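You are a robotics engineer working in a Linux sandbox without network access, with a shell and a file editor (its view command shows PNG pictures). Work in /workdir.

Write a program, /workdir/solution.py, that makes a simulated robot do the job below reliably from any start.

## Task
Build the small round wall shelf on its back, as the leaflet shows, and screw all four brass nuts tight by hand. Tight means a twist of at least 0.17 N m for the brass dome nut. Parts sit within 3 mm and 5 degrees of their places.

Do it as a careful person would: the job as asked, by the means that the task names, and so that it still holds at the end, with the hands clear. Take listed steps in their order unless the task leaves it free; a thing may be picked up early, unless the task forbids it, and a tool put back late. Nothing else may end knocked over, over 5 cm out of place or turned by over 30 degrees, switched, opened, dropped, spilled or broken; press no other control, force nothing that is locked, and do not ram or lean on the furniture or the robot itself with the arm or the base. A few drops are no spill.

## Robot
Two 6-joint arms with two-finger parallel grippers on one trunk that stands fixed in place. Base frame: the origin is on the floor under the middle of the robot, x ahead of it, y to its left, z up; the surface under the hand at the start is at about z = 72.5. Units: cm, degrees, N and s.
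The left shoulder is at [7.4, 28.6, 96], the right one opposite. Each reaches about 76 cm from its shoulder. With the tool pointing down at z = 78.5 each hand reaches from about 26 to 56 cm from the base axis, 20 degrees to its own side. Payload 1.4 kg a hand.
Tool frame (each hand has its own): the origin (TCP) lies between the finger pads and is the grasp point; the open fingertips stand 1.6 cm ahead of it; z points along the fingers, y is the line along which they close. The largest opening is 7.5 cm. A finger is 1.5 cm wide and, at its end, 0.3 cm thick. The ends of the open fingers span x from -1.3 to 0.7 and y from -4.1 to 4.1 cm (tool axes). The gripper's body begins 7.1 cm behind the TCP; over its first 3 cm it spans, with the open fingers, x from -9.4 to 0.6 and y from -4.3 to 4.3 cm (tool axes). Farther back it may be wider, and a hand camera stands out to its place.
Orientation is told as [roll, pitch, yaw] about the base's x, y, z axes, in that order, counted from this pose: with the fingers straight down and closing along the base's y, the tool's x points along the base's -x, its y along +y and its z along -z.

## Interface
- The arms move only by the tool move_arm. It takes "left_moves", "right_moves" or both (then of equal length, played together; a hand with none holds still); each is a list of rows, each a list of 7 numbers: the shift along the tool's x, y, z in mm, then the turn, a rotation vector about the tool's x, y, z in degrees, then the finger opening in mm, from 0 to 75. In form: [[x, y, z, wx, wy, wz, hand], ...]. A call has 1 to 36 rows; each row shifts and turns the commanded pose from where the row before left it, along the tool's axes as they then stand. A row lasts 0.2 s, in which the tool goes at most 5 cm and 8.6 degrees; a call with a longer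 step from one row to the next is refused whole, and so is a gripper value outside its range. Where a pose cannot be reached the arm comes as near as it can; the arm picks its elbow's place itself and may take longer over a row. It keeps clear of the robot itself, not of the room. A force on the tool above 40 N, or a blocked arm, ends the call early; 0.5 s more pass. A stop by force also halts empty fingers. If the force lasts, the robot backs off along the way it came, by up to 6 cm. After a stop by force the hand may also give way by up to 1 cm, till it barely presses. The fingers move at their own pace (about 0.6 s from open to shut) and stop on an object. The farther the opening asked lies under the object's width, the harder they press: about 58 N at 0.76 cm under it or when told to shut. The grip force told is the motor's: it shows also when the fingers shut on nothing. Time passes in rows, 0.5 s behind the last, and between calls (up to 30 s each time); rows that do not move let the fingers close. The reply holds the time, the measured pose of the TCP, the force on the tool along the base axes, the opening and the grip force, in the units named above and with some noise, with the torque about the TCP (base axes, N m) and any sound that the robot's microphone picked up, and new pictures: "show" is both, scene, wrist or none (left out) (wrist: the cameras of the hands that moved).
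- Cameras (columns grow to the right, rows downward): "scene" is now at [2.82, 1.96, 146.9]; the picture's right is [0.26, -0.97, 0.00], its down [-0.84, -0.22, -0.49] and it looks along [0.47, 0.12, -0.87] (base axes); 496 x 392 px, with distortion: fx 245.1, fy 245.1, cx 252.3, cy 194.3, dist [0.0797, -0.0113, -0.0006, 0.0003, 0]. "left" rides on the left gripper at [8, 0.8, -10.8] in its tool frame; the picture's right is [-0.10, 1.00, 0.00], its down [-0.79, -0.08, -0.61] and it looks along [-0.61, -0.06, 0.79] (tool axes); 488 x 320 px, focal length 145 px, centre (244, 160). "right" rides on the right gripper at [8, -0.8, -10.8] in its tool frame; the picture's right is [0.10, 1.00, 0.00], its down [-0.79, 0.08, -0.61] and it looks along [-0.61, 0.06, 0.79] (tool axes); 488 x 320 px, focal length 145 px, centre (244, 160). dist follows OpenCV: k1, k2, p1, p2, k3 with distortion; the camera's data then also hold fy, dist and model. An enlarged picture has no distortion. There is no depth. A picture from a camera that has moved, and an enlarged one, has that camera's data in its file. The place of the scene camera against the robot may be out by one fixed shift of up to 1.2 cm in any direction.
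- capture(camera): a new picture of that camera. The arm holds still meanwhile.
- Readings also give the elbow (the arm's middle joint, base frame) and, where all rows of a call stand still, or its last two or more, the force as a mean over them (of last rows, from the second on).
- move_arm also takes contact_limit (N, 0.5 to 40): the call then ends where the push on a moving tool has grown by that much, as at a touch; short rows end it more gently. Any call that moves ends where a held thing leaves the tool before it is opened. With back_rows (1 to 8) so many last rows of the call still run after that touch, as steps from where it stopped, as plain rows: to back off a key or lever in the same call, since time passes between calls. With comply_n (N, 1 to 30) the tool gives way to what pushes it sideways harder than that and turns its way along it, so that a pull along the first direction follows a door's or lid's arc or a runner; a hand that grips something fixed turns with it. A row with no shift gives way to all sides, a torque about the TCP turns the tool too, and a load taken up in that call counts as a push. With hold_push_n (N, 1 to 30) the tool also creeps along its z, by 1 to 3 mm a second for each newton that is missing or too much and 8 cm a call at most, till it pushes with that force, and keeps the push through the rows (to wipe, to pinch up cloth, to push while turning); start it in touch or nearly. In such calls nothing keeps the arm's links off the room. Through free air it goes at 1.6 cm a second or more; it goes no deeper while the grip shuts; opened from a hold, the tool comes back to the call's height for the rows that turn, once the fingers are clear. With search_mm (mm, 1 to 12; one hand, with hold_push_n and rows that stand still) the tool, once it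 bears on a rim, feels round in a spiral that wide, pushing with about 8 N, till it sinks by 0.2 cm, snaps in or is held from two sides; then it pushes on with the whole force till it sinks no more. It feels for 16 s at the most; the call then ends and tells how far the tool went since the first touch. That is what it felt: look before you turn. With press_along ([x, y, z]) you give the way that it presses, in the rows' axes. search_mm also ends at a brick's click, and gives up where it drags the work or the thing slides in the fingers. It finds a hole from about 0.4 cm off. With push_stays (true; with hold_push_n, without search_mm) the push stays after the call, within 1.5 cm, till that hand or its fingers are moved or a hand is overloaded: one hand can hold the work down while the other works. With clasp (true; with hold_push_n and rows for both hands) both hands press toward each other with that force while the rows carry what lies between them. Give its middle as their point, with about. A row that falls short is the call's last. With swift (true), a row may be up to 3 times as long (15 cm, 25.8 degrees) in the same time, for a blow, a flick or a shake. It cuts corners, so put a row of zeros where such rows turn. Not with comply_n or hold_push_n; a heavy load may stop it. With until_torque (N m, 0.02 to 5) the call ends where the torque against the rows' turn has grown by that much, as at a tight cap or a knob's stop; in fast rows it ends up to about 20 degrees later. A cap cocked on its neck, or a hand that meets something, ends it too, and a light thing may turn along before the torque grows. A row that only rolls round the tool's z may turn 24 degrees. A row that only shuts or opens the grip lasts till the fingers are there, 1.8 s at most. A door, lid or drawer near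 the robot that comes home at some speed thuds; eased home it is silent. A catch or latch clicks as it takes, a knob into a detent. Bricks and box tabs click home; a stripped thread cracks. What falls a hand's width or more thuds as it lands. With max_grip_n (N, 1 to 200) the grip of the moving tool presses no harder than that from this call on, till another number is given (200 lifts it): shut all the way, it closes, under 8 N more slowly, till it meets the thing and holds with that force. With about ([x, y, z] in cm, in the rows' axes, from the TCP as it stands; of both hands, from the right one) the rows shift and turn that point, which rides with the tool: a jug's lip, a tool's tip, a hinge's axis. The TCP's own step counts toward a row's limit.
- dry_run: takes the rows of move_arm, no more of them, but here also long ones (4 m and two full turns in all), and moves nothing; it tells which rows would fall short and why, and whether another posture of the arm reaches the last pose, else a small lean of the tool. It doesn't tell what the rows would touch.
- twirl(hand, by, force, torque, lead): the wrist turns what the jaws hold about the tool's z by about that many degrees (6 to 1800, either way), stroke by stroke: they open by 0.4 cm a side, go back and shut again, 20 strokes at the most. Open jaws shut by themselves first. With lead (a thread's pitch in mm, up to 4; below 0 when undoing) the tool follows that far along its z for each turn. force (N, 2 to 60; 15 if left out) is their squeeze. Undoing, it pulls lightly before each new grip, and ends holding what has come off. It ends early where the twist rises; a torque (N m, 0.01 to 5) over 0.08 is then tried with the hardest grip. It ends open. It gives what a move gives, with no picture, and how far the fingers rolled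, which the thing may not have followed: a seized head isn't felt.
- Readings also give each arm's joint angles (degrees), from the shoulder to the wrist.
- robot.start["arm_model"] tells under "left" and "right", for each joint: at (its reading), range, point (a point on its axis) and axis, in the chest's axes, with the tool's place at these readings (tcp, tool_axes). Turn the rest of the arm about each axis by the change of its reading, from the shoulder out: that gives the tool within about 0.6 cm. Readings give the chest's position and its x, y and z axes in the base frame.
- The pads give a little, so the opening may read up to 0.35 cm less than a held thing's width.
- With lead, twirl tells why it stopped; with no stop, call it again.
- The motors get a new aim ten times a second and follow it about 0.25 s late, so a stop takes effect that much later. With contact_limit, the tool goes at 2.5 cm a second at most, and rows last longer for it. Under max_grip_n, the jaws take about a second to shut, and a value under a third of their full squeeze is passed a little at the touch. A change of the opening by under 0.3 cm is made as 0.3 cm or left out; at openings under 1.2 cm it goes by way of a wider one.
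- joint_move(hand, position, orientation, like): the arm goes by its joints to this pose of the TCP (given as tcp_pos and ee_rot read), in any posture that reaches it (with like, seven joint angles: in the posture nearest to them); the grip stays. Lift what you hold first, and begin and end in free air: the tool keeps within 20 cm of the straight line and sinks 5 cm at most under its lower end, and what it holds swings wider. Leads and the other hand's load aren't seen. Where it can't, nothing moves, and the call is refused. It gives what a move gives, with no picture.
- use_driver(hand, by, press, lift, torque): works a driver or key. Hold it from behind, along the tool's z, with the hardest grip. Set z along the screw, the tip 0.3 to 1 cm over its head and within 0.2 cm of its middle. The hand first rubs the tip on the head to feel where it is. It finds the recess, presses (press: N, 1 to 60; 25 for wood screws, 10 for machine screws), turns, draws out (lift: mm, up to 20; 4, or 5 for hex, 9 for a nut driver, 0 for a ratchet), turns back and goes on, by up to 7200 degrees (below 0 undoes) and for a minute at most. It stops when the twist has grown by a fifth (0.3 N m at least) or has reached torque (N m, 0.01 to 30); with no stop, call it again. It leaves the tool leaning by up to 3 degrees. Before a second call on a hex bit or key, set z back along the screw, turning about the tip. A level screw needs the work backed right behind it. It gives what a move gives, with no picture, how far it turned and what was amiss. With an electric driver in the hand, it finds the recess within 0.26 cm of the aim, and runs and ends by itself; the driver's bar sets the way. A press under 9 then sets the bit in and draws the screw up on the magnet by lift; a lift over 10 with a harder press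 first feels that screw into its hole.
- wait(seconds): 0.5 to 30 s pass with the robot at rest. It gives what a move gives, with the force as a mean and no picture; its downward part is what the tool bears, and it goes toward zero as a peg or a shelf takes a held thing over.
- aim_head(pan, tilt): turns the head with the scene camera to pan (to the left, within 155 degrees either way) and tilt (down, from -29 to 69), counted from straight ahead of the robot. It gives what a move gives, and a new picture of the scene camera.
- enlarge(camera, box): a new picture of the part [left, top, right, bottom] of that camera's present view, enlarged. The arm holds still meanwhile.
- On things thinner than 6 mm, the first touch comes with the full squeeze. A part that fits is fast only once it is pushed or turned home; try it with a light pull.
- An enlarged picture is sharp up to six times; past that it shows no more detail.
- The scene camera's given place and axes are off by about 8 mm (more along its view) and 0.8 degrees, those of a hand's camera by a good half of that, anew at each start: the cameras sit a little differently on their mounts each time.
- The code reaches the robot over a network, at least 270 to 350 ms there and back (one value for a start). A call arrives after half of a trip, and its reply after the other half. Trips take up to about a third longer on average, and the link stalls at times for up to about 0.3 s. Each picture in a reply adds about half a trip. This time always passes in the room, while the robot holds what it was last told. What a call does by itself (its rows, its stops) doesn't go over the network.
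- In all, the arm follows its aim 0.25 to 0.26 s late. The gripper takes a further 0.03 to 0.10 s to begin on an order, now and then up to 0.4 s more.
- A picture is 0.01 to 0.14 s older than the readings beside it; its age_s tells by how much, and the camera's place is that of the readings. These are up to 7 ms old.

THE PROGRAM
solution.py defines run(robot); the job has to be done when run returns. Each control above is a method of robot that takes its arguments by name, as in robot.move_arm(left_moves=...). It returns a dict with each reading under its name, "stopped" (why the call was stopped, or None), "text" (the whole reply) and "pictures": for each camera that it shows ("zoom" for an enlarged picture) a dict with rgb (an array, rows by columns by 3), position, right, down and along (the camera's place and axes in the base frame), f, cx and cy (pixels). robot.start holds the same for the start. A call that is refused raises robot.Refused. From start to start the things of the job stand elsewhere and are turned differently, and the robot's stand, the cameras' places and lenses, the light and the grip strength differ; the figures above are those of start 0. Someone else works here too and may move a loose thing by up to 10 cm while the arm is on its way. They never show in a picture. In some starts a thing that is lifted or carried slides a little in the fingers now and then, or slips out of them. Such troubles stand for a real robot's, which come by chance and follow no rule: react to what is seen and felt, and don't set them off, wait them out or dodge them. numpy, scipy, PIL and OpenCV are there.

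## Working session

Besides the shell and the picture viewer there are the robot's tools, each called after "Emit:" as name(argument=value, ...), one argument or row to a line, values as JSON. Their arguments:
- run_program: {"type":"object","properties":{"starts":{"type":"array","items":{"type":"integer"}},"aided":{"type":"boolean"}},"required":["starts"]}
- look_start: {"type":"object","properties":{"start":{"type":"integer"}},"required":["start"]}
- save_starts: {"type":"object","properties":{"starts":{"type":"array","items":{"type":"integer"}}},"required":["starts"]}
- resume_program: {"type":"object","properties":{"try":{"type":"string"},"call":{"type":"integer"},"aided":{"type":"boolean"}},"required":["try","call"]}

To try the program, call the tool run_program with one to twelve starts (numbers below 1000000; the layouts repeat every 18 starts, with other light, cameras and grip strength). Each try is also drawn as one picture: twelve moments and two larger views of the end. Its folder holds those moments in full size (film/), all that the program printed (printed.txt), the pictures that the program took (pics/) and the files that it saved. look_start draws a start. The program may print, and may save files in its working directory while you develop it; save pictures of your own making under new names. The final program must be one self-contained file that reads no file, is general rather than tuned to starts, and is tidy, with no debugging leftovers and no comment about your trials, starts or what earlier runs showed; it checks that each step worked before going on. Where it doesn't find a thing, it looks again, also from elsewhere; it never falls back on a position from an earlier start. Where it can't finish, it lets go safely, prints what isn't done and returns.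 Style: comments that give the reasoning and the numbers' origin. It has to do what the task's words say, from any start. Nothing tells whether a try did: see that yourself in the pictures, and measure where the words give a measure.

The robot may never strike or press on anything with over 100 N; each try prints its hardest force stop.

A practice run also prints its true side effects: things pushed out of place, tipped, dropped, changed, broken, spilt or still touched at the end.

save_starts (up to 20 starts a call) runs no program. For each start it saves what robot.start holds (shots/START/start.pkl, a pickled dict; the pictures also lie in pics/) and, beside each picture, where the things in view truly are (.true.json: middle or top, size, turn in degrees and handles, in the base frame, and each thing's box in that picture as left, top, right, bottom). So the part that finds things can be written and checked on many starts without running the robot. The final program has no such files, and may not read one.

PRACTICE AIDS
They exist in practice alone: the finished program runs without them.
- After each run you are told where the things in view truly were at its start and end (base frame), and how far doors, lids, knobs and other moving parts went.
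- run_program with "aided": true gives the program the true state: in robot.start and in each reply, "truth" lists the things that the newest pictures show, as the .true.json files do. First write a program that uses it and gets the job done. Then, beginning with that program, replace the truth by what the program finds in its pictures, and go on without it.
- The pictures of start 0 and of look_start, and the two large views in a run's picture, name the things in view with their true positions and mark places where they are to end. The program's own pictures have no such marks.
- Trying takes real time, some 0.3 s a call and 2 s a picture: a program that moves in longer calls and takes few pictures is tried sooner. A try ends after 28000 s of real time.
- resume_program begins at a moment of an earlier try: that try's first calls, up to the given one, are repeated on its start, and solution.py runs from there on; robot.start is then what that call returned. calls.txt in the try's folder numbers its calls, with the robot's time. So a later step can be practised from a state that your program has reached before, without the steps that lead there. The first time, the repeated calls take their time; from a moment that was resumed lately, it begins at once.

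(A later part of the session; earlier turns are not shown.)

```bash
cd /workdir && cat src/50_job.py
```

```text
# ---------------------------------------------------------------- putting parts on the rods

# How closely a part is lined up (three shifts, three turns), and the pushes (N) that it gets in turn.
# The holes leave 0.08 cm all round; the front hoop is snug for its first few millimetres.
FITS = {"plank": ((0.04, 0.04, 0.22, 0.8, 0.8, 0.2), (0, 2, 4)),
        "spacer": ((0.035, 0.035, 0.22, 2, 2, 8), (0, 2, 4)),
        "hoop": ((0.04, 0.04, 0.22, 0.6, 0.6, 0.2), (4, 8, 12, 16)),
        "nut": ((0.035, 0.035, 0.22, 1.5, 1.5, 8), (2, 3.5, 5))}
COCKED = 0.9        # one hole so much deeper than another is 2.5 degrees; at 4.5 a plank wedges
SEATED = 0.15       # twice the scatter of a height taken from pictures


class Fitter(Picker):
    """Threads held parts on to the rods."""

    def watch(self, arm, part, coarse=True):
        """Finds where a part at the hand is against the hoop, from the hand's camera and the head's."""
        part.cov = part.cov + spread([0.03, 0.01, 0.03], [0.1, 0.2, 0.1])
        self.hoop.cov = self.hoop.cov + sliding(0.02, 0.05)
        points = outline_points(part, self.hoop)
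        if isinstance(part, SmallPart):
            pictures = [self.photo(arm, [part.centre - Z], 4.5), self.photo(None, [part.centre], 1)]
            pictures += [self.photo(arm, points, 1)] if coarse else []
        else:
            pictures = [self.photo(arm, points, 1), self.photo(None, points, 1)]
        if not self.look(arm, pictures, [part, self.hoop], coarse):
            raise Trouble("the part or the back hoop is not where it was")

    def entry(self, part, seat, depth=0.0):
        """The hand's pose that has the held part over its seat, its underside so far below the rods' tips."""
        return self.hoop.T @ shifted(seat, (ROD_TOP - depth - seat[2, 3]) * Z) @ inverse(part.local)

    @staticmethod
    def depths(part):
        """How far each of a part's holes has come down over its rod's tip."""
        return BOARD_Z + ROD_TOP - apply(part.T, part.shape.holes)[:, 2]

    def bring_over(self, arm, seat):
        def above(lift):
            q = arm.solve(self.entry(part, seat, -0.7))
            if q is None:
                raise Trouble("a rod is out of reach")
            return q - lift * SHOULDER

        part = arm.held
        self.travel(arm, above(2))
        part.cov = part.cov + spread([0.1, 0.05, 0.1], [0.5, 0.7, 0.5])
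        self.watch(arm, part)
        # A rock of every joint both ways finds the middles of their dead bands under this load.
        for goal in (above(1.2) + 1.5 * np.array([1, -1, -1, -1, 1, 1]), above(1.2)):
            arm.follow(arm.ramp(arm.q, goal))

    def line_up(self, arm, seat, tolerance, depth):
        """Sets the part a little above a depth on the rods, so that the shoulder alone will take it past."""
        def settle(tries):
            return arm.settle(self.entry(arm.held, seat, depth), tolerance, arm.held.local[:3, 3], 0.45, tries)

        looks, tries = (2, 3) if depth else (5, 7)      # on the rods there is less to choose
        for _ in range(looks):
            settle(tries)
            self.watch(arm, arm.held, False)
            if settle(0) < 1.4:
                break
        note('pre', arm.miss(self.entry(arm.held, seat, depth), arm.held.local[:3, 3], 0.45)[0] / [1, 1, 1, DEG, DEG, DEG], 'bias', arm.bias)  #D

    def lower(self, arm, seat, depth, enough, pushes, straight):
        """Lowers the part toward a depth, pushing harder each time; returns whether it got far `enough`, and level."""
        part = arm.held
        for push in pushes:
            if straight:
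                path = arm.line(self.entry(part, seat, depth), 0.7)
                self.hoop.cov = self.hoop.cov + sliding(0.05, 0.2)
            else:
                step = (self.depths(part).mean() - depth) / arm.jacobian(arm.q, part.T[:3, 3])[2, 1] * SHOULDER
                path = [arm.q + step * k / 4 for k in range(1, 5)]
            arm.follow(path, free=False, push=push)
            self.watch(arm, part, straight)
            depths = self.depths(part)
            note('SLIDE' if straight else 'DIP', 'to %.1f push %.0f' % (depth, push), depths, 'rel', twist_between(self.entry(part, seat) @ part.local, part.T)[[0, 1, 3, 4, 5]] / [1, 1, DEG, DEG, DEG], 'lack', path[-1] - arm.q)  #D
            if np.ptp(depths) > COCKED:
                return False
            if depths.min() > enough:
                return True
        return False

    def put_on_rods(self, arm, seat, kind):
        """Threads the held part on and slides it down to a seat. Where it hangs up, it is lifted and lined up anew."""
        self.bring_over(arm, seat)
        (tolerance, pushes), way = FITS[kind], ROD_TOP - seat[2, 3]
        snag, snags = 0.0, 0        # the first thing to get past is the rods' tips
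        while snags < 8:
            if snag is None:
                # Short steps till it is well on: up to there, a hole that hangs up lets the part cock.
                depth, enough = reached + (0.9 if reached < 2 else 4), reached + 0.25
            else:
                self.line_up(arm, seat, tolerance, snag)
                depth, enough = snag + 0.9, snag + 0.3
            went = self.lower(arm, seat, min(depth, way + 0.35), min(enough, way - SEATED), pushes, snag is None)
            reached, snag = self.depths(arm.held).min(), None
            if reached > way - SEATED:
                return
            if not went:
                snag, snags = (reached if reached > 0.2 else 0.0), snags + 1
                note('SNAG', snag)  #D
                arm.follow(arm.line(self.entry(arm.held, seat, snag - 0.55), 0.4), free=False)
                self.watch(arm, arm.held)
        raise Trouble("it does not go on")

    def leave_on_hoop(self, arm, seat, opening):
        """Lets go, and checks that the part lies on its seat; one that hangs above it is shaken down."""
        part = arm.held
        arm.let_go(opening)
        part.parent, part.local = self.hoop, seat
        self.things += [] if part in self.things else [part]
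        for _ in range(3):
            part.cov = spread([0.04, 0.04, 0.4], 0.3)
            self.watch(arm, part)
            note('LEFT', twist_between(seat, part.local) / [1, 1, 1, DEG, DEG, DEG])  #D
            if part.local[2, 3] < seat[2, 3] + 2 * SEATED:
                part.local = seat
                return
            arm.set_opening(0)
            arm.set_opening(opening)
        raise Trouble("it does not sit on its seat")

    # ---- the planks and the front hoop

    def choose_grip(self, arm, part, seat, options, opening):
        """The cheapest of some hand poses, in a big part's frame, that serve both where it lies and at its seat.

        Also returns how far short of the seat to let go: a hand that leans far would meet a rod.
        """
        def surcharge(option):
            grip, short = option
            poses = [shifted(self.hoop.T @ seat @ grip, lift * Z) for lift in (short, ROD_TOP + 0.7 - seat[2, 3])]
            if (any(clearance(apply(T, rest), others) < 0.6 for T in (part.T @ grip, *poses))
                    or clearance(apply(grip, rest), part.shape.solids) < 0.7
                    or clearance(apply(part.T @ grip, tips), others + self.board.solids()) < 0.1):
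                return None
            strains = arm.strain([part.T @ grip]), arm.strain(poses)
            return None if None in strains else sum(strains)

        others = self.near_obstacles(part)
        tips, rest = np.split(gripper_points(opening, arm.camera.local), [TIP_POINTS])
        options = [(cost + 12 * short, (grip, short)) for cost, grip in options for short in (0, 0.8, 1.6)]
        cost, option = cheapest(options, surcharge)
        if option is None:
            raise Trouble("no grip on it is in reach")
        note('grip %.0f' % cost, option[1], option[0][:3, 3], option[0][:3, 2], arm.solve(part.T @ option[0]))  #D
        return option

    def take(self, arm, part, seat, options, opening, width, weight, middle):
        """Picks up a big part, looking again on the way down; returns the pose at which to let go of it."""
        def see(doubt):
            part.cov = doubt
            if not self.look(arm, [self.photo(arm, outline_points(part), 4)], [part]):
                raise Trouble("it is not where it was")

        arm.opening = opening
        for height in (9.0, 4.5):
            grip, short = self.choose_grip(arm, part, seat, options, opening - 1)
            self.travel(arm, arm.solve(shifted(part.T @ grip, height * Z)))
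            see(sliding(0.05, 0.1))
        arm.settle(shifted(part.T @ grip, height * Z), (0.4, 0.4, 0.6, 2, 2, 2))
        arm.follow(arm.line(part.T @ grip))
        see(sliding(0.05, 0.1))
        arm.settle(part.T @ grip, (0.15, 0.2, 0.25, 0.7, 0.7, 0.7))
        if not arm.grip(part, width, weight, middle):
            raise Trouble("the fingers missed it")
        see(part.cov)
        arm.lift(4, 0.8)
        see(spread([0.1, 0.03, 0.1], [0.3, 1.5, 0.3]))
        note('grip is', twist_between(inverse(grip), part.local) / [1, 1, 1, DEG, DEG, DEG])  #D
        return shifted(seat, short * Z)

    def fit_plank(self, bar):
        arm, plank, seat = self.right, self.planks[bar], pose([BAR_X[bar], 0, PLANK_SEAT])
        # A plank is the same either way round: its own y is taken to point away from the arm.
        if (plank.T[:3, 3] - arm.pivots[0]) @ plank.T[:3, 1] < 0:
            plank.local = plank.local @ upright(np.zeros(3), 180)
        options = []        # as upright, as deep and as near the middle as reach allows
        for lean in range(10, 76, 5):
            # The gripper's body has to stay above the plank's edge.
            depth = min(2.2, 7.1 * np.cos(lean * DEG) - 0.6 * np.sin(lean * DEG) - 1.4)
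            options += [(lean + 3 * offset - 8 * depth, pose([0, -offset, PLANK_HIGH - depth], hand_axes(90, lean)))
                        for offset in (0, 2, 4, 6, 8)]
        release = self.take(arm, plank, seat, options, 4.5, PLANK_THICK, PLANK_WEIGHT[bar], PLANK_HIGH / 2 * Z)
        self.put_on_rods(arm, release, "plank")
        self.leave_on_hoop(arm, seat, 4.5)

    def fit_front_hoop(self):
        arm, seat, options = self.nearest_arm(self.front.T[:3, 3]), pose(FRONT_SEAT * Z), []
        # Across a bar, near its middle, with the fingertips reaching past it where there is room.
        for x, y, tip, yaw, lean in itertools.product(BAR_X, (0, -2.5, 2.5), (-0.45, 0.25), (-90, 90), range(-10, 36, 5)):
            R = hand_axes(yaw, lean)
            options.append((abs(x) + 3 * abs(y) + 30 * tip + abs(lean - 15) / 2, pose([x, y, tip] - R @ tip_corner(lean), R)))
        self.take(arm, self.front, seat, options, 4.5, 2 * BAR_HALF, HOOP_WEIGHT, np.zeros(3))
        self.put_on_rods(arm, seat, "hoop")
        self.leave_on_hoop(arm, seat, 4.0)

    # ---- spacers and nuts

    def stances(self, arm, part):
        """For each lean that serves for a small part on its rod: a cost, the best yaw and the range of yaws round it."""
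        def strain(yaw, lean):
            poses = [small_grip(part, part.centre + lift * Z, yaw, lean) for lift in (0, self.depths(part)[0] + 1)]
            clear = arm.may_reach(poses[0]) and all(
                clearance(apply(T, points), obstacles) > 0.7 and clearance(apply(T, points), [PLATE]) > 2 for T in poses)
            cost = arm.strain(poses) if clear else None
            return np.inf if cost is None else cost

        points = gripper_points(2 * part.radius + 2 * FINGER_PLAY, arm.camera.local)[TIP_POINTS:]
        obstacles, swings, found = self.near_obstacles(None), np.arange(-90, 91, 15), {}
        yaws = arm.bearing(part.centre)[0] + swings
        for lean in range(0, max(LEANS) + 1, 5):
            strains = np.array([strain(yaw, lean) for yaw in yaws])
            costs = strains + abs(swings) / 4 + abs(lean - 20) / 2
            low = high = best = costs.argmin()
            while low > 0 and strains[low - 1] < strains[best] + 20:
                low -= 1
            while high < len(yaws) - 1 and strains[high + 1] < strains[best] + 20:
                high += 1
            # A nut takes six turns, so short strokes are dear.
            strokes = 2200 / max(yaws[high] - yaws[low], 1) if part.kind == "nut" else 0
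            found[lean] = costs[best] + strokes, yaws[best], (yaws[high], yaws[low])
        least = min(cost for cost, *_ in found.values())
        return {lean: stance for lean, stance in found.items() if stance[0] < least + 15}

    def fetch_for_rod(self, kind, rod, height):
        """Picks up a part for a rod; returns the arm, its lean and its stance at the rod."""
        arm = self.nearest_arm(apply(self.hoop.T, [0, 40 * rod[1], 0]))
        stances = self.stances(arm, SmallPart(kind, self.hoop.T @ pose(rod_foot(rod) + height * Z)))
        note('stances', arm.side, rod, {k: (round(c), round(y), round(r[0] - r[1])) for k, (c, y, r) in stances.items()})  #D
        if not stances:
            raise Trouble("its rod is out of reach")
        lean = self.fetch(arm, kind, {lean: stance[0] for lean, stance in stances.items()}).lean
        return arm, lean, stances[lean]

    def round_seat(self, arm, rod, height, yaw, lean):
        """The seat of the round part in this hand, turned to suit the hand's yaw."""
        turned = hand_axes(yaw, lean) @ arm.held.local[:3, :3]
        return upright(rod_foot(rod) + height * Z, heading(turned) - heading(self.hoop.T))

    def fit_spacer(self, rod):
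        arm, lean, (_, yaw, _) = self.fetch_for_rod("spacer", rod, SPACER_SEAT)
        seat = self.round_seat(arm, rod, SPACER_SEAT, yaw, lean)
        self.put_on_rods(arm, seat, "spacer")
        self.leave_on_hoop(arm, seat, 2 * (SPACER_RADIUS + FINGER_PLAY))
```

```bash
cd /workdir && cat src/60_nuts.py src/70_run.py dev/s1.py dev/build.py; ls dev
```

```text
# ---------------------------------------------------------------- screwing the nuts on

PITCH = 0.1                 # an M6 thread
THREAD_START = 0.27         # how deep a nut sits on the rod's tip before it is turned
FREE_RUN = 1700             # degrees that a nut surely runs free: 5.3 mm of thread are 1900
TIGHT = 0.40                # N m as read; less the wrist's friction (0.06), twice the 0.17 asked for
NUT_OPENING = 4.2


class Spanner:
    """A hand that swings round a rod to turn its nut. It leans, so the whole arm takes part."""

    def __init__(self, cell, arm, rod, lean, stroke):
        self.cell, self.arm, self.rod, self.lean, (self.first, self.last) = cell, arm, rod, lean, stroke
        self.nut, self.turned = arm.held, 0.0
        self.hold = inverse(self.nut_at(self.yaw())) @ arm.tool.T

    def yaw(self):
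        middle = (self.first + self.last) / 2
        return middle + wrapped(np.arctan2(-self.arm.tool.T[0, 1], self.arm.tool.T[1, 1]) / DEG - middle)

    def nut_at(self, yaw):
        """The nut's pose, as far down as the strokes have brought it, turned to a yaw."""
        height = max(NUT_SEAT, ROD_TOP - THREAD_START - PITCH * self.turned / 360)
        return upright(apply(self.cell.hoop.T, rod_foot(self.rod) + height * Z), yaw)

    def swing(self, end, step, **options):
        """Swings to a yaw, `step` degrees a row; returns whether nothing stopped the hand."""
        path = [self.arm.q]
        for yaw in np.linspace(self.yaw(), end, int(abs(end - self.yaw()) / step) + 2)[1:]:
            q = self.arm.solve(self.nut_at(yaw) @ self.hold, path[-1])
            path += [] if q is None else [q]
        return self.arm.follow(path[1:] or path, **options)

    def look(self):
        """Checks that the nut is on its rod; returns the gap under it."""
        self.nut.parent, self.nut.local = self.cell.hoop, inverse(self.cell.hoop.T) @ self.nut_at(0)
        self.nut.cov = spread([0.02, 0.02, 0.15], 0.3)
        self.cell.watch(self.arm, self.nut)
        note('NUT turned %.0f gap %.2f' % (self.turned, self.nut.local[2, 3] - NUT_SEAT), 'hand off', twist_between(self.nut_at(self.yaw()) @ self.hold, self.arm.tool.T)[:3])  #D
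        return self.nut.local[2, 3] - NUT_SEAT

    def open(self):
        if self.arm.held is not None:
            self.arm.let_go(NUT_OPENING)
            self.cell.things.append(self.nut)
            # From now on the fingertips keep 3 mm above the hoop.
            self.hold = small_grip(self.nut, (NUT_SIDE / 2 + 0.15) * Z, 0, self.lean)
        else:
            self.arm.let_go(NUT_OPENING)

    def come_back(self):
        """Returns from afar to a nut that has been begun."""
        self.arm.opening = NUT_OPENING
        goal = self.nut_at(self.first) @ self.hold
        self.cell.travel(self.arm, self.arm.solve(shifted(goal, 3 * Z)))
        self.look()
        self.arm.follow(self.arm.line(self.nut_at(self.first) @ self.hold, 0.8))

    def new_grip(self, look):
        self.open()
        self.swing(self.first, 17, swift=True)
        for attempt in range(3):
            if look or attempt:
                self.look()
            self.arm.settle(self.nut_at(self.first) @ self.hold, (0.25, 0.25, 0.18, 2, 2, 8), FINGERTIP * Z, tries=3)
            self.arm.set_opening(0)
            if abs(self.arm.width - 2 * NUT_RADIUS) < PAD_GIVE:
                return
            self.open()
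        raise Trouble("the fingers miss the nut")

    def stroke(self):
        """Turns the nut clockwise by one stroke; returns whether it ran free."""
        before = self.yaw()
        if self.turned + before - self.last < FREE_RUN:
            # A light push during the first turn makes the thread take.
            free = self.swing(self.last, 17, swift=True, free=False, push=2 * (self.turned < 360))
        else:
            free = self.swing(self.last, 7.5, free=False, until_torque=0.12)
        self.turned += before - self.yaw()
        return free and self.yaw() < self.last + 4

    def tighten(self):
        """Turns on in small steps; returns whether the twist rose to TIGHT before the stroke's end."""
        before, tight = self.yaw(), False
        for yaw in np.arange(before - 5, max(before - 50, self.last), -4):
            q = self.arm.solve(self.nut_at(yaw) @ self.hold, self.arm.q)
            if q is None or not self.arm.play([self.arm.resting(q)] * 3):
                break
            # The motors' torque also shows friction; the soft wrist's trailing has to bear it out.
            trailing = (self.yaw() - yaw) * STIFFNESS[5]
            note('TWIST %.0f Mz %.2f trailing %.2f' % (before - self.yaw(), self.arm.moment[2], trailing), 'w', self.arm.width)  #D
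            tight = self.arm.moment[2] > TIGHT and trailing > 0.75 * TIGHT
            if tight:
                break
        self.turned += before - self.yaw()
        return tight

    def screw_down(self):
        """Runs the nut down and tightens it, and leaves the fingers open round it."""
        free = True
        for count in range(70):
            if self.arm.held is None:
                self.new_grip(look=count % 4 == 1)
            if free:
                free = self.stroke()
            if not free and self.yaw() > self.last + 25:
                if self.tighten():
                    break
                free = self.arm.moment[2] < TIGHT / 2
            self.open()
            if self.turned > 2.5 * FREE_RUN:
                raise Trouble("the nut turns without getting tight")
        else:
            raise Trouble("the nut does not get tight")
        self.open()
        if self.look() > 2 * SEATED:
            raise Trouble("the nut is stuck above the hoop")


# ---------------------------------------------------------------- the job

class Job(Fitter):

    def __init__(self, robot):
        super().__init__(robot)
        self.spanners = {}      # for the nuts that have been begun

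    def prepare(self):
        for arm in self.arms:
            arm.follow(arm.ramp(arm.q, PARKED, 4.0))
            arm.jump(PARKED)
            arm.bias[:] = 0
            if not self.calibrate_camera(arm):
                raise Trouble(f"the {arm.side} camera does not show its fingers")
        self.survey()
        for arm in self.arms:
            self.calibrate_arm(arm)

    def fit_nut(self, rod):
        if rod in self.spanners:
            self.spanners[rod].come_back()
        else:
            arm, lean, (_, _, stroke) = self.fetch_for_rod("nut", rod, NUT_SEAT)
            self.put_on_rods(arm, self.round_seat(arm, rod, ROD_TOP - THREAD_START - 0.05, stroke[0], lean), "nut")
            self.spanners[rod] = Spanner(self, arm, rod, lean, stroke)
        self.spanners[rod].screw_down()

    def steps(self):
        """The leaflet's steps. Far rods come first, as the hand leans over the near ones."""
        names = {rod: f"{('far', 'near')[rod[0]]} {'left' if rod[1] > 0 else 'right'}" for rod in RODS}
        rods = sorted(RODS, key=lambda rod: rod[1])
        return [("the long plank", self.fit_plank, 0), ("the short plank", self.fit_plank, 1),
                *((f"the {names[rod]} spacer", self.fit_spacer, rod) for rod in rods),
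                ("the front hoop", self.fit_front_hoop),
                *((f"the {names[rod]} nut", self.fit_nut, rod) for rod in rods)]

    def clear_hands(self):
        """Puts down what the hands hold, where it was taken from, and parks them."""
        for arm in self.arms:
            if arm.held is not None:
                self.put_back(arm)
            elif arm.opening == 0:
                arm.let_go(4.5)
            self.park(arm)

    def put_back(self, arm):
        part = arm.held
        try:
            self.travel(arm, arm.solve(shifted(arm.taken_from @ inverse(part.local), 4.5 * Z)))
            self.look(arm, [self.photo(arm, outline_points(part), 4)], [part])
            arm.settle(shifted(arm.taken_from @ inverse(part.local), 4 * Z), (0.2, 0.2, 0.5, 1, 1, 1), part.local[:3, 3])
            arm.follow(arm.line(arm.taken_from @ inverse(part.local), 0.7), free=False)
        except Dropped:
            pass
        arm.let_go(max(4.5, arm.width + 1))

    def build(self, done=0):
        """Does the steps in their order, each with three more tries; returns the names of those left undone."""
        steps = self.steps()
        for number, (name, action, *arguments) in list(enumerate(steps))[done:]:
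            for attempt in range(4):
                try:
                    if attempt:
                        self.clear_hands()
                        self.find_again()
                    action(*arguments)
                    break
                except (Trouble, self.robot.Refused) as trouble:
                    print(f"{name}: {trouble}")
                    note('TROUBLE', name, repr(trouble))  #D
            else:
                return [name for name, *_ in steps[number:]]
            self.done = number + 1; checkpoint(self, name)  #D
        return []
def dev_run(robot, j):
    if j is None:
        j = Job(robot); j.prepare(); j.done = 0; checkpoint(j, 'survey')
    left = j.build(j.done)
    j.clear_hands(); j.photo(None, outline_points(j.hoop, j.front)); print('LEFT', left)
"""build.py [script.py [checkpoint.pkl]] : dev build;  build.py final : the clean program"""
import sys,glob,base64,zlib,re
src=''.join(open(f).read() for f in sorted(glob.glob('/workdir/src/*.py')))
if sys.argv[1]=='final':
    src=''.join(l for l in src.splitlines(True) if not l.rstrip().endswith('#D'))
else:
    src+=open('/workdir/dev/harness.py').read()+open(sys.argv[1]).read()
    if len(sys.argv)>2: src+='\n_CK=%r\n'%['/workdir/'+f for f in sys.argv[2:]]
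compile(src,'solution.py','exec');open('/workdir/solution.py','w').write(src)
arm0.py
base.py
build.py
cal.pkl
cal.py
cal2.py
cal3.py
calls.py
col.py
fing.py
fits.py
g.pkl
geo.py
geo2.py
geo3.py
geo4.py
harness.py
kin.py
lib.py
m.png
m2.png
mont.py
n.sh
p1.py
pm.py
reach.py
refit.py
s1.py
s2.py
t1.py
t_plan.py
t_spots.py
vis0.py
```

```bash
cd /workdir && cat dev/harness.py dev/n.sh dev/fits.py dev/refit.py dev/calls.py dev/lib.py dev/pm.py; ls runs | tail -30; df -h . | tail -1; cat runs/026_start32/printed.txt | tail -30
```

```text
# ======== DEV HARNESS
import pickle as _pk, time as _time, io as _io, os as _os, traceback as _tb, base64 as _b64, zlib as _zl
np.set_printoptions(precision=2, suppress=True, linewidth=200)
class _P(_pk.Pickler):
    def persistent_id(s, o):
        if isinstance(o, _Robot): return 'robot'
        if isinstance(o, type) and globals().get(o.__name__) is o and o.__module__ == Frame.__module__: return 'class:' + o.__name__
    def reducer_override(s, o):
        if type(o).__module__ == Frame.__module__ and not isinstance(o, type) and hasattr(o, '__dict__') and not callable(o):
            d = dict(o.__dict__)
            if isinstance(o, Picture): d['image'] = cv2.imencode('.png', o.image.astype(np.uint8))[1]
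            return object.__new__, (type(o),), d
        return NotImplemented
class _U(_pk.Unpickler):
    robot = None
    def persistent_load(s, k): return s.robot if k == 'robot' else globals()[k[6:]]
def _dumps(o):
    b = _io.BytesIO(); _P(b, 4).dump(o); return b.getvalue()
def _loads(b, robot=None):
    u = _U(_io.BytesIO(b)); u.robot = robot; return u.load()
def _thaw(p):
    if p.image.ndim < 3: p.image = cv2.imdecode(p.image, 1).astype(np.float32)
    return p
def _overlay(pictures, bodies, others, before=None):
    ims = []
    for p in pictures:
        im = cv2.resize(p.image.astype(np.uint8)[..., ::-1], None, fx=2, fy=2, interpolation=cv2.INTER_CUBIC)
        for o in outlines([p], bodies, others):
            _, px, n = o.place(); off, st = p.nearest_edges(px, n, 2)
            for u, d, s in zip(px, off, st):
                cv2.circle(im, (int(round((u[0] * 2 + .5) * 4)), int(round((u[1] * 2 + .5) * 4))), 4, (0, 255, 0) if abs(d) < 1 and s > 3.5 else (0, 0, 255), -1, cv2.LINE_AA, 2)
        ims.append(np.pad(im, ((0, 784 - im.shape[0]), (0, 0), (0, 0))))
    return np.hstack(ims)
class _Robot:
    def __init__(s, r, calls=0):
        s.r = r; s.start = r.start; s.Refused = r.Refused; s.calls = calls; s.t = r.start.get('t', 0); s.truth = r.start.get('truth'); s.log = open('calls.log', 'a'); s.last = r.start
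    def __getattr__(s, k):
        f = getattr(s.r, k)
        def g(**a):
            s.calls += 1; r = f(**a); s.t = r.get('t', s.t)
            if 't' in r: s.last = r
            if r.get('truth'): s.truth = r['truth']
            s.log.write('#%d %s %s\n%s\n' % (s.calls, k, {x: (len(v) if 'moves' in x else v) for x, v in a.items()}, r['text'])); s.log.flush()
            return r
        return g
_T0 = _time.time(); _R = None; _nfit = [0]; _fit = fit; _SAVE = True
def note(*a):
    with open('notes.txt', 'a') as f: print('[%d %.0fs %.0f]' % (_R.calls, _R.t, _time.time() - _T0) if _R else '', *a, file=f)
def fit(pictures, bodies, free, others=(), coarse=True):
    if not _SAVE: return _fit(pictures, bodies, free, others, coarse)
    _nfit[0] += 1; name = 'fit%04d_%03d' % (_R.calls if _R else 0, _nfit[0])
    open(name + '.pkl', 'wb').write(_dumps((pictures, bodies, free, list(others), coarse)))
    before = [f.local for f in free]; t = _time.process_time()
    r = _fit(pictures, bodies, free, others, coarse)
    note(name, '%.1fs' % (_time.process_time() - t), ' '.join('%.2f/%d' % r[b] for b in bodies if r[b][1]), '|', *[twist_between(b, f.local) / [1, 1, 1, DEG, DEG, DEG] for b, f in zip(before, free)][:3])
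    cv2.imwrite(name + '.jpg', _overlay(pictures, bodies, others), [1, 85])
    return r
_photo = Cell.photo
def _photo2(self, *a, **k):
    p = _photo(self, *a, **k); open('pic%04d.pkl' % _R.calls, 'wb').write(_dumps(p)); return p
Cell.photo = _photo2
def dlog(a, path, way, cmd, free):
    if _R: _pk.dump((a.side, path[0], path[-1], way, cmd, a.q, a.load_torque(a.q), a.load, free, path[max(0, len(path) - 5)]), open('follow.pkl', 'ab'))
def checkpoint(job, name):
    open('ck%04d.pkl' % _R.calls, 'wb').write(_dumps((job, _R.calls))); note('CHECKPOINT', name)
def truth(word):
    t = _R.truth or []
    return [(x['centre'], x['yaw'], x['tilt']) for x in (t['things'] if isinstance(t, dict) else t) if word in x['name']]
_CK = None
def run(robot):
    global _R
    _R = _Robot(robot); job = None
    if _CK:
        def dist(c): return sum(abs(a.q - np.array(robot.start[a.side + '_joint angles'])[a.JOINTS]).sum() for a in c[0].arms)
        job, _R.calls = min((_loads(open(f, 'rb').read(), _R) for f in _CK), key=dist); note('RESUMED %.2f' % dist((job, 0)))
        if 'upgrade' in globals(): upgrade(job)
    try: dev_run(_R, job)
    except Exception: print(_tb.format_exc()); note(_tb.format_exc())
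#!/bin/bash
# n.sh run [pattern-to-drop] : condensed notes
grep -v -e 'step ' -e ' fit0' -e '  settle' -e ' travel ' -e ' loose ' -e stances runs/$1/notes.txt | cut -c1-${2:-170}
import re,glob,sys
for d in sorted(glob.glob('/workdir/runs/'+sys.argv[1]+'_start*')):
    cur=[];out=[]
    for l in open(d+'/notes.txt'):
        m=re.search(r'(DIP|SLIDE) to (\S+) push (\S+) \[(.*?)\]',l)
        if m:
            v=[float(x) for x in m[4].split()]
            if min(v)<3: cur.append((m[1][0].lower()+m[3]+':' )+'/'.join('%.1f'%x if len(v)>1 else '%.2f'%x for x in v))
        elif 'SNAG' in l: cur.append('SNAG')
        elif 'TROUBLE' in l or 'CHECKPOINT' in l:
            name=re.search(r'(TROUBLE|CHECKPOINT) (.*?)( Tro| Drop|$)',l.strip())
            if cur and (sys.argv[2] in name[2]): print(d.split('start')[1],name[1][0],name[2][4:],' '.join(cur)[:int(sys.argv[3]) if len(sys.argv)>3 else 260])
            cur=[]
exec(open('/workdir/dev/lib.py').read())
import copy
def refit(f, n=8):
    best=[]
    for k in range(n):
        pictures,bodies,free,others,coarse=load(f)
        if len(free)<3: return
        tool,part,hoop=free
        rng=np.random.default_rng(k)
        if k:
            part.attach(None, spread([.1,.1,.3],[1.5,1.5,.3]))
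            part.local=twisted(part.local, rng.standard_normal(6)*np.array([.05,.05,.3,1.5*DEG,1.5*DEG,0])*(k>1))
            tool.cov=tool.cov+spread(.05,.15)
        r=fit(pictures,bodies,free,others,coarse or k>0)
        rel=twist_between(hoop.T,part.T)/[1,1,1,DEG,DEG,DEG]
        best.append((r[part][0],k,Fitter.depths(part)+0,rel[[0,1,3,4,5]],support(r,bodies)))
    b=max(best,key=lambda x:x[0])
    print(os.path.basename(f)[:11],'was %.2f'%best[0][0],best[0][2],'| best %.2f'%b[0],b[2],b[3])
if __name__=='__main__':
    d=sys.argv[1]
    for f in sorted(glob.glob('/workdir/runs/%s/fit*.pkl'%d)):
        if int(sys.argv[2])<=int(os.path.basename(f)[3:7])<=int(sys.argv[3]): refit(f)
import sys,re
d,a,b,side=sys.argv[1],int(sys.argv[2]),int(sys.argv[3]),sys.argv[4]
for blk in re.split(r'^#',open('/workdir/runs/%s/calls.log'%d).read(),flags=re.M)[1:]:
    n=int(blk.split()[0])
    if a<=n<=b and 'move_arm' in blk.split('\n')[0]:
        g=lambda k:re.search(side+'_'+k+r': (.*)',blk)[1].replace(' ','')
        print(n,re.sub(r"move_arm|'\w+_moves': |[{}']",'',blk.split('\n')[0].split(' ',1)[1]),g('tcp_pos'),g('ee_rot'),'F',g('wrist_force'),g('width'),g('joint angles') if len(sys.argv)>5 else '')
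import glob,sys,os
exec(''.join(open(f).read() for f in sorted(glob.glob('/workdir/src/*.py')))+open('/workdir/dev/harness.py').read())
_SAVE=False
def note(*a): print(*a)
def load(f):
    o=_loads(open(f,'rb').read())
    if isinstance(o,Picture): _thaw(o)
    elif 'fit' in os.path.basename(f): [_thaw(p) for p in o[0]]
    return o
"""pm.py out cols scale picXXXX.pkl... : montage of pickled pictures"""
exec(open('/workdir/dev/lib.py').read())
out,cols,sc=sys.argv[1],int(sys.argv[2]),float(sys.argv[3])
ims=[cv2.resize(load(f).image.astype(np.uint8)[...,::-1],None,fx=sc,fy=sc,interpolation=cv2.INTER_AREA if sc<1 else cv2.INTER_CUBIC) for f in sys.argv[4:]]
h=max(i.shape[0] for i in ims);w=max(i.shape[1] for i in ims)
ims=[np.pad(i,((0,h-i.shape[0]),(0,w-i.shape[1]),(0,0))) for i in ims]
while len(ims)%cols: ims.append(0*ims[0])
cv2.imwrite(out,np.vstack([np.hstack(ims[k:k+cols]) for k in range(0,len(ims),cols)]))
016_start1
016_start11
016_start16
016_start6
017_start0
018_start0
019_start0
019_start11
019_start16
019_start2
019_start3
019_start6
020_start16
021_start16
022_start16
023_start16
024_start16
025_start16
026_start18
026_start19
026_start20
026_start21
026_start22
026_start23
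026_start24
026_start27
026_start29
026_start32
026_start33
026_start34
/dev/vda        252G   12G   70G  15% /
the near left nut: the left arm was stopped on its way
LEFT []
```

View /workdir/start0/pics/000_scene.png

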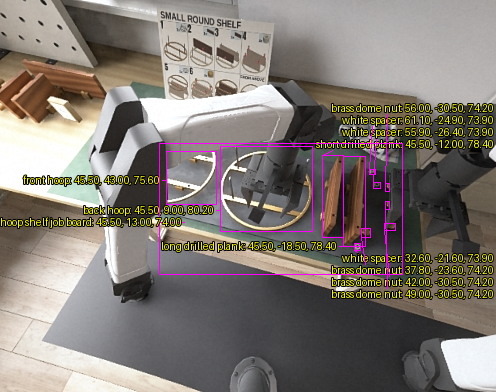

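```bash
cd /workdir && ls runs/026_start32 | grep -v -e '^fit' -e '^pic0' -e '^pic1' -e '^ck' | head -20; ls runs/026_start32/film; ls runs/026_start32/ck*; python3 dev/fits.py 026 hoop 400; python3 dev/fits.py 026 plank 300 | head -40
```

```text
calls.log
calls.txt
film
film.png
follow.pkl
notes.txt
pics
printed.txt
solution.py
00_0s.png
01_55s.png
02_121s.png
03_205s.png
04_322s.png
05_495s.png
06_774s.png
07_957s.png
08_1190s.png
09_1463s.png
10_1895s.png
11_2235s.png
runs/026_start32/ck0026.pkl
runs/026_start32/ck0089.pkl
runs/026_start32/ck0135.pkl
runs/026_start32/ck0186.pkl
runs/026_start32/ck0249.pkl
runs/026_start32/ck0336.pkl
runs/026_start32/ck0408.pkl
runs/026_start32/ck0463.pkl
runs/026_start32/ck0622.pkl
runs/026_start32/ck0774.pkl
runs/026_start32/ck1009.pkl
runs/026_start32/ck1186.pkl
19 C front hoop d4:0.0/-0.1/0.1/-0.0 d8:0.5/0.6/0.6/0.6 s4:1.0/1.1/1.1/1.2 s4:1.0/1.2/1.1/1.3 s8:1.7/1.6/1.9/1.8
20 C front hoop d4:0.1/0.1/0.1/0.1 d8:0.2/0.2/0.3/0.3 d12:0.3/0.2/0.4/0.3 d16:1.6/1.6/1.9/1.9
21 T front hoop d4:0.2/0.1/0.1/-0.1 d8:0.4/0.2/0.1/-0.1 d12:1.4/0.6/0.5/-0.1 SNAG d4:0.7/-1.3/0.5/-1.2 SNAG
22 T front hoop d4:0.5/0.5/0.4/0.4 s4:0.5/0.6/0.4/0.5 s8:0.9/1.0/0.7/0.8 s4:0.8/0.9/0.8/0.8 s8:0.9/0.9/0.8/0.8 s12:1.1/1.1/1.0/1.0 s16:1.5/1.3/1.1/0.9 SNAG d4:0.9/0.8/0.9/0.9 d8:1.5/1.4/1.3/1.2 d12:1.6/1.5/1.3/1.2 d16:1.6/1.6/1.3/1.2 SNAG d4:0.6/1.0/0.7/1.0 d8:0.9/1.1/0.8/1.1 d12:1.6/1.6/1.4/1.4 d16:1.6/1.6/1.4/1.4 SNAG d4:1.1/0.7/1.3/0.9 d8:1.4/0.6/1.6/1.0 SNAG d4:0.9/0.5/1.3/0.9 d8:1.0/0.4/1.3/0.9 SNAG
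22 C front hoop d4:0.2/0.3/0.2/0.3 d8:0.7/0.7/0.4/0.4 s4:0.5/0.5/0.4/0.4 s8:0.5/0.5/0.4/0.4 s12:1.0/0.8/0.8/0.7 s4:1.2/1.0/1.3/1.1 s4:1.4/0.7/1.4/0.8 s8:1.3/0.7/1.3/0.8 s12:1.3/1.1/1.4/1.2 s16:1.4/1.1/1.4/1.2 SNAG d4:1.0/0.4/1.2/0.8 d8:1.7/1.6/1.8/1.7
23 C front hoop d4:0.3/0.2/0.0/-0.1 d8:0.5/0.3/0.1/-0.1 d12:1.0/0.7/0.3/0.0 SNAG d4:0.2/0.2/0.2/0.2 d8:0.5/0.3/0.3/0.1 d12:1.6/1.5/0.9/0.9 s4:1.2/1.3/1.2/1.2 s4:1.3/1.3/1.2/1.2 s8:1.3/1.3/1.2/1.2 s12:1.6/1.6/1.6/1.6
27 T front hoop d4:0.2/0.1/0.2/0.2 d8:0.4/0.1/0.6/0.3 d12:1.3/0.7/1.6/1.0 s4:1.3/0.7/1.6/1.1 s8:1.4/1.2/1.6/1.5 s4:1.4/1.3/1.6/1.5 s8:1.4/1.3/1.6/1.5 s12:1.4/1.3/1.6/1.5 s16:1.4/1.4/1.6/1.6 SNAG d4:1.1/1.4/1.0/1.2 d8:1.5/1.4/1.4/1.4 d12:1.6/1.5/1.6/1.5 d16:1.6/1.5/1.6/1.6 SNAG d4:1.5/1.5/1.4/1.4 d8:1.6/1.5/1.6/1.5 d12:1.6/1.5/1.6/1.5 d16:1.6/1.5/1.6/1.6 SNAG d4:1.6/1.4/1.3/1.2 d8:1.6/1.3/1.4/1.2 d12:1.6/1.5/1.6/1
32 C front hoop d4:0.2/0.1/0.3/0.2 d8:0.7/0.8/0.8/0.8 s4:0.7/0.8/0.8/0.9 s8:0.7/0.8/0.8/1.0 s12:0.7/1.3/1.1/1.6 SNAG d4:0.1/0.4/0.1/0.4 d8:1.6/1.7/1.6/1.6
34 T front hoop d4:0.2/0.3/0.2/0.2 d8:0.6/0.4/0.2/0.1 d12:1.1/0.5/0.5/-0.1 SNAG d4:-0.0/0.5/0.5/0.9 SNAG d4:-0.4/0.4/-0.3/0.4 d8:-0.2/0.2/-0.3/0.1 d12:-0.1/-0.1/-0.1/-0.1 d16:-0.1/-0.1/-0.1/-0.1 SNAG d4:1.2/-0.4/0.8/-0.6 SNAG
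19 C long plank d0:0.4/0.2 d2:1.1/1.0 s0:1.9/1.8 s0:2.3/2.2
19 C short plank d0:0.7/0.7 s0:1.4/1.3 s0:1.9/1.8 s0:2.5/2.4
20 C long plank d0:0.7/0.7 s0:1.3/1.4 s0:2.0/2.0
20 C short plank d0:0.6/0.7 s0:1.6/1.7 s0:2.5/2.5
21 C long plank d0:0.9/0.9 s0:2.0/2.1 SNAG SNAG SNAG SNAG
21 C short plank d0:0.7/0.9 s0:0.8/0.7 s2:1.0/1.0 s4:0.8/1.7 SNAG d0:1.1/1.4 s0:2.2/2.2
22 C long plank d0:0.5/0.7 s0:2.0/2.1
22 C short plank d0:0.5/0.7 s0:1.3/1.4 s0:2.1/2.1
23 C long plank d0:0.4/0.6 s0:1.7/1.9
23 C short plank d0:0.5/0.4 s0:0.8/0.8 s0:0.8/0.8 s2:0.8/1.5
24 C long plank d0:1.0/1.1 s0:1.6/1.5 s0:2.6/2.6
24 C short plank d0:0.6/0.6 s0:1.3/1.3 s0:2.1/2.1
27 C long plank d0:0.4/0.4 s0:1.4/1.4 s0:2.8/2.8
27 C short plank d0:0.4/0.5 s0:1.9/1.9 s0:3.0/3.1
29 C long plank d0:0.6/0.6 s0:1.3/1.3 s0:2.1/2.1
29 C short plank d0:0.6/0.8 s0:1.6/1.7 s0:2.4/2.4
32 C long plank d0:0.8/0.9 s0:1.6/1.6 s0:2.4/2.4
32 C short plank d0:0.6/0.7 s0:1.7/1.8 s0:2.4/2.3
33 C long plank d0:0.6/0.6 s0:0.8/0.7 s2:0.8/0.8 s4:0.8/1.7 SNAG d0:1.0/1.2 d2:1.4/1.8 s0:2.4/2.5
33 C short plank d0:0.5/0.7 s0:1.5/1.6 s0:2.6/2.6
34 C long plank d0:0.5/0.7 s0:1.4/1.6 s0:2.1/2.3
34 C short plank d0:0.6/0.7 s0:1.5/1.5 s0:2.4/2.4
```

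View /workdir/runs/026_start32/film.png

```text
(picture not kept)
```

```bash
cd /workdir && python3 dev/fits.py 026 spacer 330; python3 dev/fits.py 026 nut 330
```

```text
19 C far right spacer d0:0.34 s0:1.12 s0:1.79 s0:2.62
19 C near right spacer d0:0.57 s0:0.71 s2:0.69 s4:0.69 SNAG d0:1.30 s0:2.38 s0:2.65
19 C far left spacer d0:0.77 s0:1.55 s0:1.92 s0:2.74
19 C near left spacer d0:0.63 s0:1.46 s0:2.17 s0:2.65
20 C far right spacer d0:0.04 d2:0.78 s0:1.68 s0:2.61
20 C near right spacer d0:0.72 s0:1.73 s0:2.54 s0:2.64
20 C far left spacer d0:0.06 d2:0.79 s0:0.76 s2:0.77 s4:2.67
20 C near left spacer d0:0.69 s0:0.72 s2:0.74 s4:0.75 SNAG d0:-0.12 d2:-0.13 d4:-0.12 SNAG d0:0.70 s0:0.75 s2:2.46 s0:2.72
21 C far right spacer d0:0.69 s0:0.97 s0:1.90 s0:2.64
21 C near right spacer d0:0.73 s0:1.69 s0:2.65
21 C far left spacer d0:0.73 s0:1.34 s0:2.45 s0:2.59
21 C near left spacer d0:0.67 s0:0.68 s2:1.67 s0:2.30 s0:2.57
22 C far right spacer d0:0.72 s0:1.37 s0:2.09 s0:2.67
22 C near right spacer d0:0.67 s0:1.54 s0:2.34 s0:2.62
22 C far left spacer d0:0.72 s0:1.63 s0:2.62
22 C near left spacer d0:0.68 s0:1.52 s0:2.47 s0:2.63
23 C far right spacer d0:0.50 s0:0.70 s2:0.69 s4:0.68 SNAG d0:1.04 s0:2.01 s0:2.59
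23 C near right spacer d0:-0.13 d2:-0.15 d4:-0.15 SNAG d0:0.66 s0:1.84 s0:2.61
23 C far left spacer d0:0.61 s0:1.84 s0:2.58
23 C near left spacer d0:0.72 s0:1.61 s0:2.59
24 T far right spacer d0:-0.07 d2:-0.07 d4:1.31 s0:1.58 s0:1.68 s2:1.72 s4:1.86 s0:1.85 s2:2.25 s0:2.30 s2:2.59
24 T far right spacer d0:0.73 s0:0.72 s2:0.71 s4:0.72 SNAG d0:0.72 d2:0.74 d4:0.75 SNAG d0:0.74 d2:0.74 d4:0.74 SNAG d0:0.72 d2:0.72 d4:0.73 SNAG d0:0.75 d2:0.76 d4:0.77 SNAG d0:0.74 d2:0.76 d4:0.76 SNAG d0:0.74 d2:0.73 d4:0.72 SNAG d0:0.72 d2:0.73 d4:0.73 SNAG
24 T far right spacer d0:0.70 s0:0.71 s2:0.71 s4:0.71 SNAG d0:0.73 d2:0.73 d4:0.73 SNAG d0:0.73 d2:0.73 d4:0.74 SNAG d0:0.72 d2:0.73 d4:0.73 SNAG d0:0.74 d2:0.75 d4:0.74 SNAG d0:0.73 d2:0.72 d4:0.72 SNAG d0:0.75 d2:0.76 d4:0.80 SNAG d0:0.75 d2:0.76 d4:0.78 SNAG
24 C far right spacer d0:0.80 s0:1.69 s0:2.48 s0:2.65
24 C near right spacer d0:0.80 s0:0.82 s2:0.81 s4:0.81 SNAG d0:1.79 s0:2.72
24 C far left spacer d0:0.65 s0:1.27 s0:1.72 s0:2.35 s0:2.57
27 C far right spacer d0:0.70 s0:1.64 s0:2.25 s0:2.72
27 C near right spacer d0:0.72 s0:0.74 s2:0.74 s4:0.73 SNAG d0:1.67 s0:2.60
27 C far left spacer d0:0.30 s0:0.68 s0:0.68 s2:0.68 s4:0.68 SNAG d0:1.18 s0:2.15 s0:2.59
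27 C near left spacer d0:0.74 s0:1.39 s0:2.38 s0:2.68
29 C far right spacer d0:0.72 s0:1.58 s0:2.41 s0:2.65
29 C near right spacer d0:0.66 s0:1.60 s0:2.56
29 C far left spacer d0:0.72 s0:1.54 s0:2.30 s0:2.66
32 C far right spacer d0:0.71 s0:1.55 s0:2.07 s0:2.65
32 C near right spacer d0:0.59 s0:0.68 s2:0.68 s4:0.68 SNAG d0:1.29 s0:2.19 s0:2.57
32 C far left spacer d0:0.61 s0:0.80 s2:0.78 s4:0.77 SNAG d0:1.60 s0:2.64
32 C near left spacer d0:0.72 s0:1.84 s0:2.64
33 C far right spacer d0:0.66 s0:0.66 s2:1.93 s0:2.59
33 C near right spacer d0:0.72 s0:0.74 s2:1.73 s0:2.42 s0:2.63
33 C far left spacer d0:0.58 s0:1.26 s0:1.91 s0:2.56
34 C far right spacer d0:0.68 s0:1.51 s0:2.13 s0:2.67
34 C near right spacer d0:-0.11 d2:-0.12 d4:-0.12 SNAG d0:-0.09 d2:-0.10 d4:-0.10 SNAG d0:-0.09 d2:-0.09 d4:-0.08 SNAG d0:-0.08 d2:-0.08 d4:-0.08 SNAG d0:-0.00 d2:1.16 s0:2.35 s0:2.67
34 C far left spacer d0:0.74 s0:1.62 s0:2.64
34 C near left spacer d0:-0.09 d2:-0.09 d4:-0.08 SNAG d0:-0.08 d2:-0.08 d4:-0.08 SNAG d0:-0.07 d2:-0.08 d4:-0.07 SNAG d0:-0.08 d2:-0.08 d4:-0.08 SNAG d0:0.70 s0:1.20 s0:2.11 s0:2.62
22 C far right nut d2:0.16 d4:0.16 d5:0.16 SNAG d2:0.17 d4:0.17 d5:0.16 SNAG d2:-0.12 d4:-0.12 d5:-0.12 SNAG d2:0.12 d4:0.15 d5:0.15 SNAG d2:0.01 d4:0.09 d5:0.53
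22 T near right nut d2:0.16 d4:0.15 d5:0.15 SNAG d2:0.14 d4:0.14 d5:0.14 SNAG d2:0.12 d4:0.11 d5:0.11 SNAG d2:0.10 d4:0.09 d5:0.10 SNAG d2:0.10 d4:0.08 d5:0.09 SNAG d2:0.07 d4:0.06 d5:0.06 SNAG d2:0.08 d4:0.07 d5:0.06 SNAG d2:0.07 d4:0.07 d5:0.05 SNAG
22 T near right nut d2:0.07 d4:0.07 d5:0.06 SNAG d2:0.07 d4:0.07 d5:0.07 SNAG d2:0.06 d4:0.06 d5:0.06 SNAG d2:0.05 d4:0.05 d5:0.05 SNAG d2:0.05 d4:0.05 d5:0.05 SNAG d2:0.05 d4:0.05 d5:0.05 SNAG d2:0.07 d4:0.07 d5:0.06 SNAG d2:0.06 d4:0.07 d5:0.07 SNAG
22 T near right nut d2:0.14 d4:0.14 d5:0.14 SNAG d2:0.13 d4:0.13 d5:0.13 SNAG d2:0.12 d4:0.11 d5:0.11 SNAG d2:0.12 d4:0.12 d5:0.12 SNAG d2:0.10 d4:0.10 d5:0.09 SNAG d2:0.10 d4:0.10 d5:0.10 SNAG d2:0.08 d4:0.07 d5:0.07 SNAG d2:0.07 d4:0.07 d5:0.07 SNAG
22 T near right nut d2:0.14 d4:0.13 d5:0.13 SNAG d2:0.13 d4:0.13 d5:0.13 SNAG d2:0.11 d4:0.11 d5:0.11 SNAG d2:0.11 d4:0.11 d5:0.12 SNAG d2:0.11 d4:0.10 d5:0.11 SNAG d2:0.11 d4:0.10 d5:0.10 SNAG d2:0.07 d4:0.08 d5:0.08 SNAG d2:0.08 d4:0.07 d5:0.08 SNAG
23 T far right nut d2:0.15 d4:0.15 d5:0.15 SNAG d2:0.20
32 C far right nut d2:0.25
32 C near right nut d2:0.21
32 C far left nut d2:0.09 d4:0.09 d5:0.09 SNAG d2:0.10 d4:0.10 d5:0.10 SNAG d2:0.09 d4:0.29
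32 C near left nut d2:0.00 d4:0.22
```

```bash
cd /workdir && grep -h -A1 -B1 STOPPED runs/026_start33/notes.txt runs/026_start32/notes.txt | grep -v until | cut -c1-330 | head -50; grep -l dry_run runs/*/calls.log | head; grep -h STOPPED runs/026*/notes.txt | sed 's/^\[[^]]*\]//' | cut -c1-90 | sed 's/[0-9.]\+/N/g' | sort | uniq -c
```

```text
[283 453s 590] travel right [ 37.81   4.04 156.19  -1.71  78.57 -25.38] room 3.6 30
[284 458s 594] STOPPED None t: 458.1
left_tcp_pos: [22.53, 58.31, 97.96]
--
[371 650s 802] travel right [ -0.3    4.21 154.43  13.87 114.99  71.21] room 3.9 28
[372 658s 805] STOPPED None t: 657.9
left_tcp_pos: [22.2, 58.23, 98.23]
--
[380 671s 824] travel right [ -0.25   4.26 154.39  13.89 114.96  71.19] room 3.9 28
[381 679s 827] STOPPED None t: 678.6
left_tcp_pos: [22.21, 58.21, 98.23]
--
[389 691s 843] travel right [ -0.2    4.25 154.4   13.89 114.94  71.14] room 3.9 28
[390 699s 846] STOPPED None t: 699.2
left_tcp_pos: [22.22, 58.18, 98.24]
--
[398 712s 863] travel right [ -0.23   4.27 154.43  13.86 114.96  71.17] room 3.9 28
[399 720s 866] STOPPED None t: 720.1
left_tcp_pos: [22.22, 58.17, 98.25]
--
[612 1077s 1582]    settle [-0.1  -0.05 -0.1  -0.07  0.15 -0.18]
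[614 1080s 1589] STOPPED stopped in row 3 (right hand): the torque grew by the amount asked; the commanded pose is now the measured one t: 1080.0
left_tcp_pos: [22.75, 58.7, 98.37]
--
[752 1350s 2066]    settle [-0.03 -0.03  0.03  0.09  0.08  0.09]
[754 1362s 2100] STOPPED stopped in row 26 (right hand): the torque grew by the amount asked; the commanded pose is now the measured one t: 1362.2
left_tcp_pos: [22.75, 58.69, 98.38]
--
[994 1804s 2864]    settle [ 0.02 -0.03  0.08 -0.16 -0.15 -0.12]
[996 1814s 2895] STOPPED stopped in row 19 (left hand): the torque grew by the amount asked; the commanded pose is now the measured one t: 1813.9
left_tcp_pos: [50.46, 10.66, 88.19]
--
[1053 1932s 3022] travel left [ 38.32  25.85  87.99  66.36 112.71  95.66] room 2.6 25
[1054 1935s 3026] STOPPED None t: 1934.9
left_tcp_pos: [31.68, -20.23, 92.46]
--
[1177 2218s 3493]    settle [ 0.09  0.12  0.08 -0.   -0.02  0.15]
[1179 2220s 3501] STOPPED stopped in row 3 (left hand): the torque grew by the amount asked; the commanded pose is now the measured one t: 2220.5
left_tcp_pos: [37.39, 8.28, 88.12]
      7  STOPPED None t: N
      1  STOPPED stopped in row N (left hand): the force on the tool passed its limit at N N (th
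      3  STOPPED stopped in row N (left hand): the force on the tool passed its limit at N N (the
      1  STOPPED stopped in row N (left hand): the torque grew by the amount asked; the commanded
      1  STOPPED stopped in row N (left hand): the torque grew by the amount asked; the commanded 
      1  STOPPED stopped in row N (right hand): the held thing left the tool; the commanded pose i
      2  STOPPED stopped in row N (right hand): the torque grew by the amount asked; the commande
      2  STOPPED stopped in row N (right hand): the torque grew by the amount asked; the commanded
```

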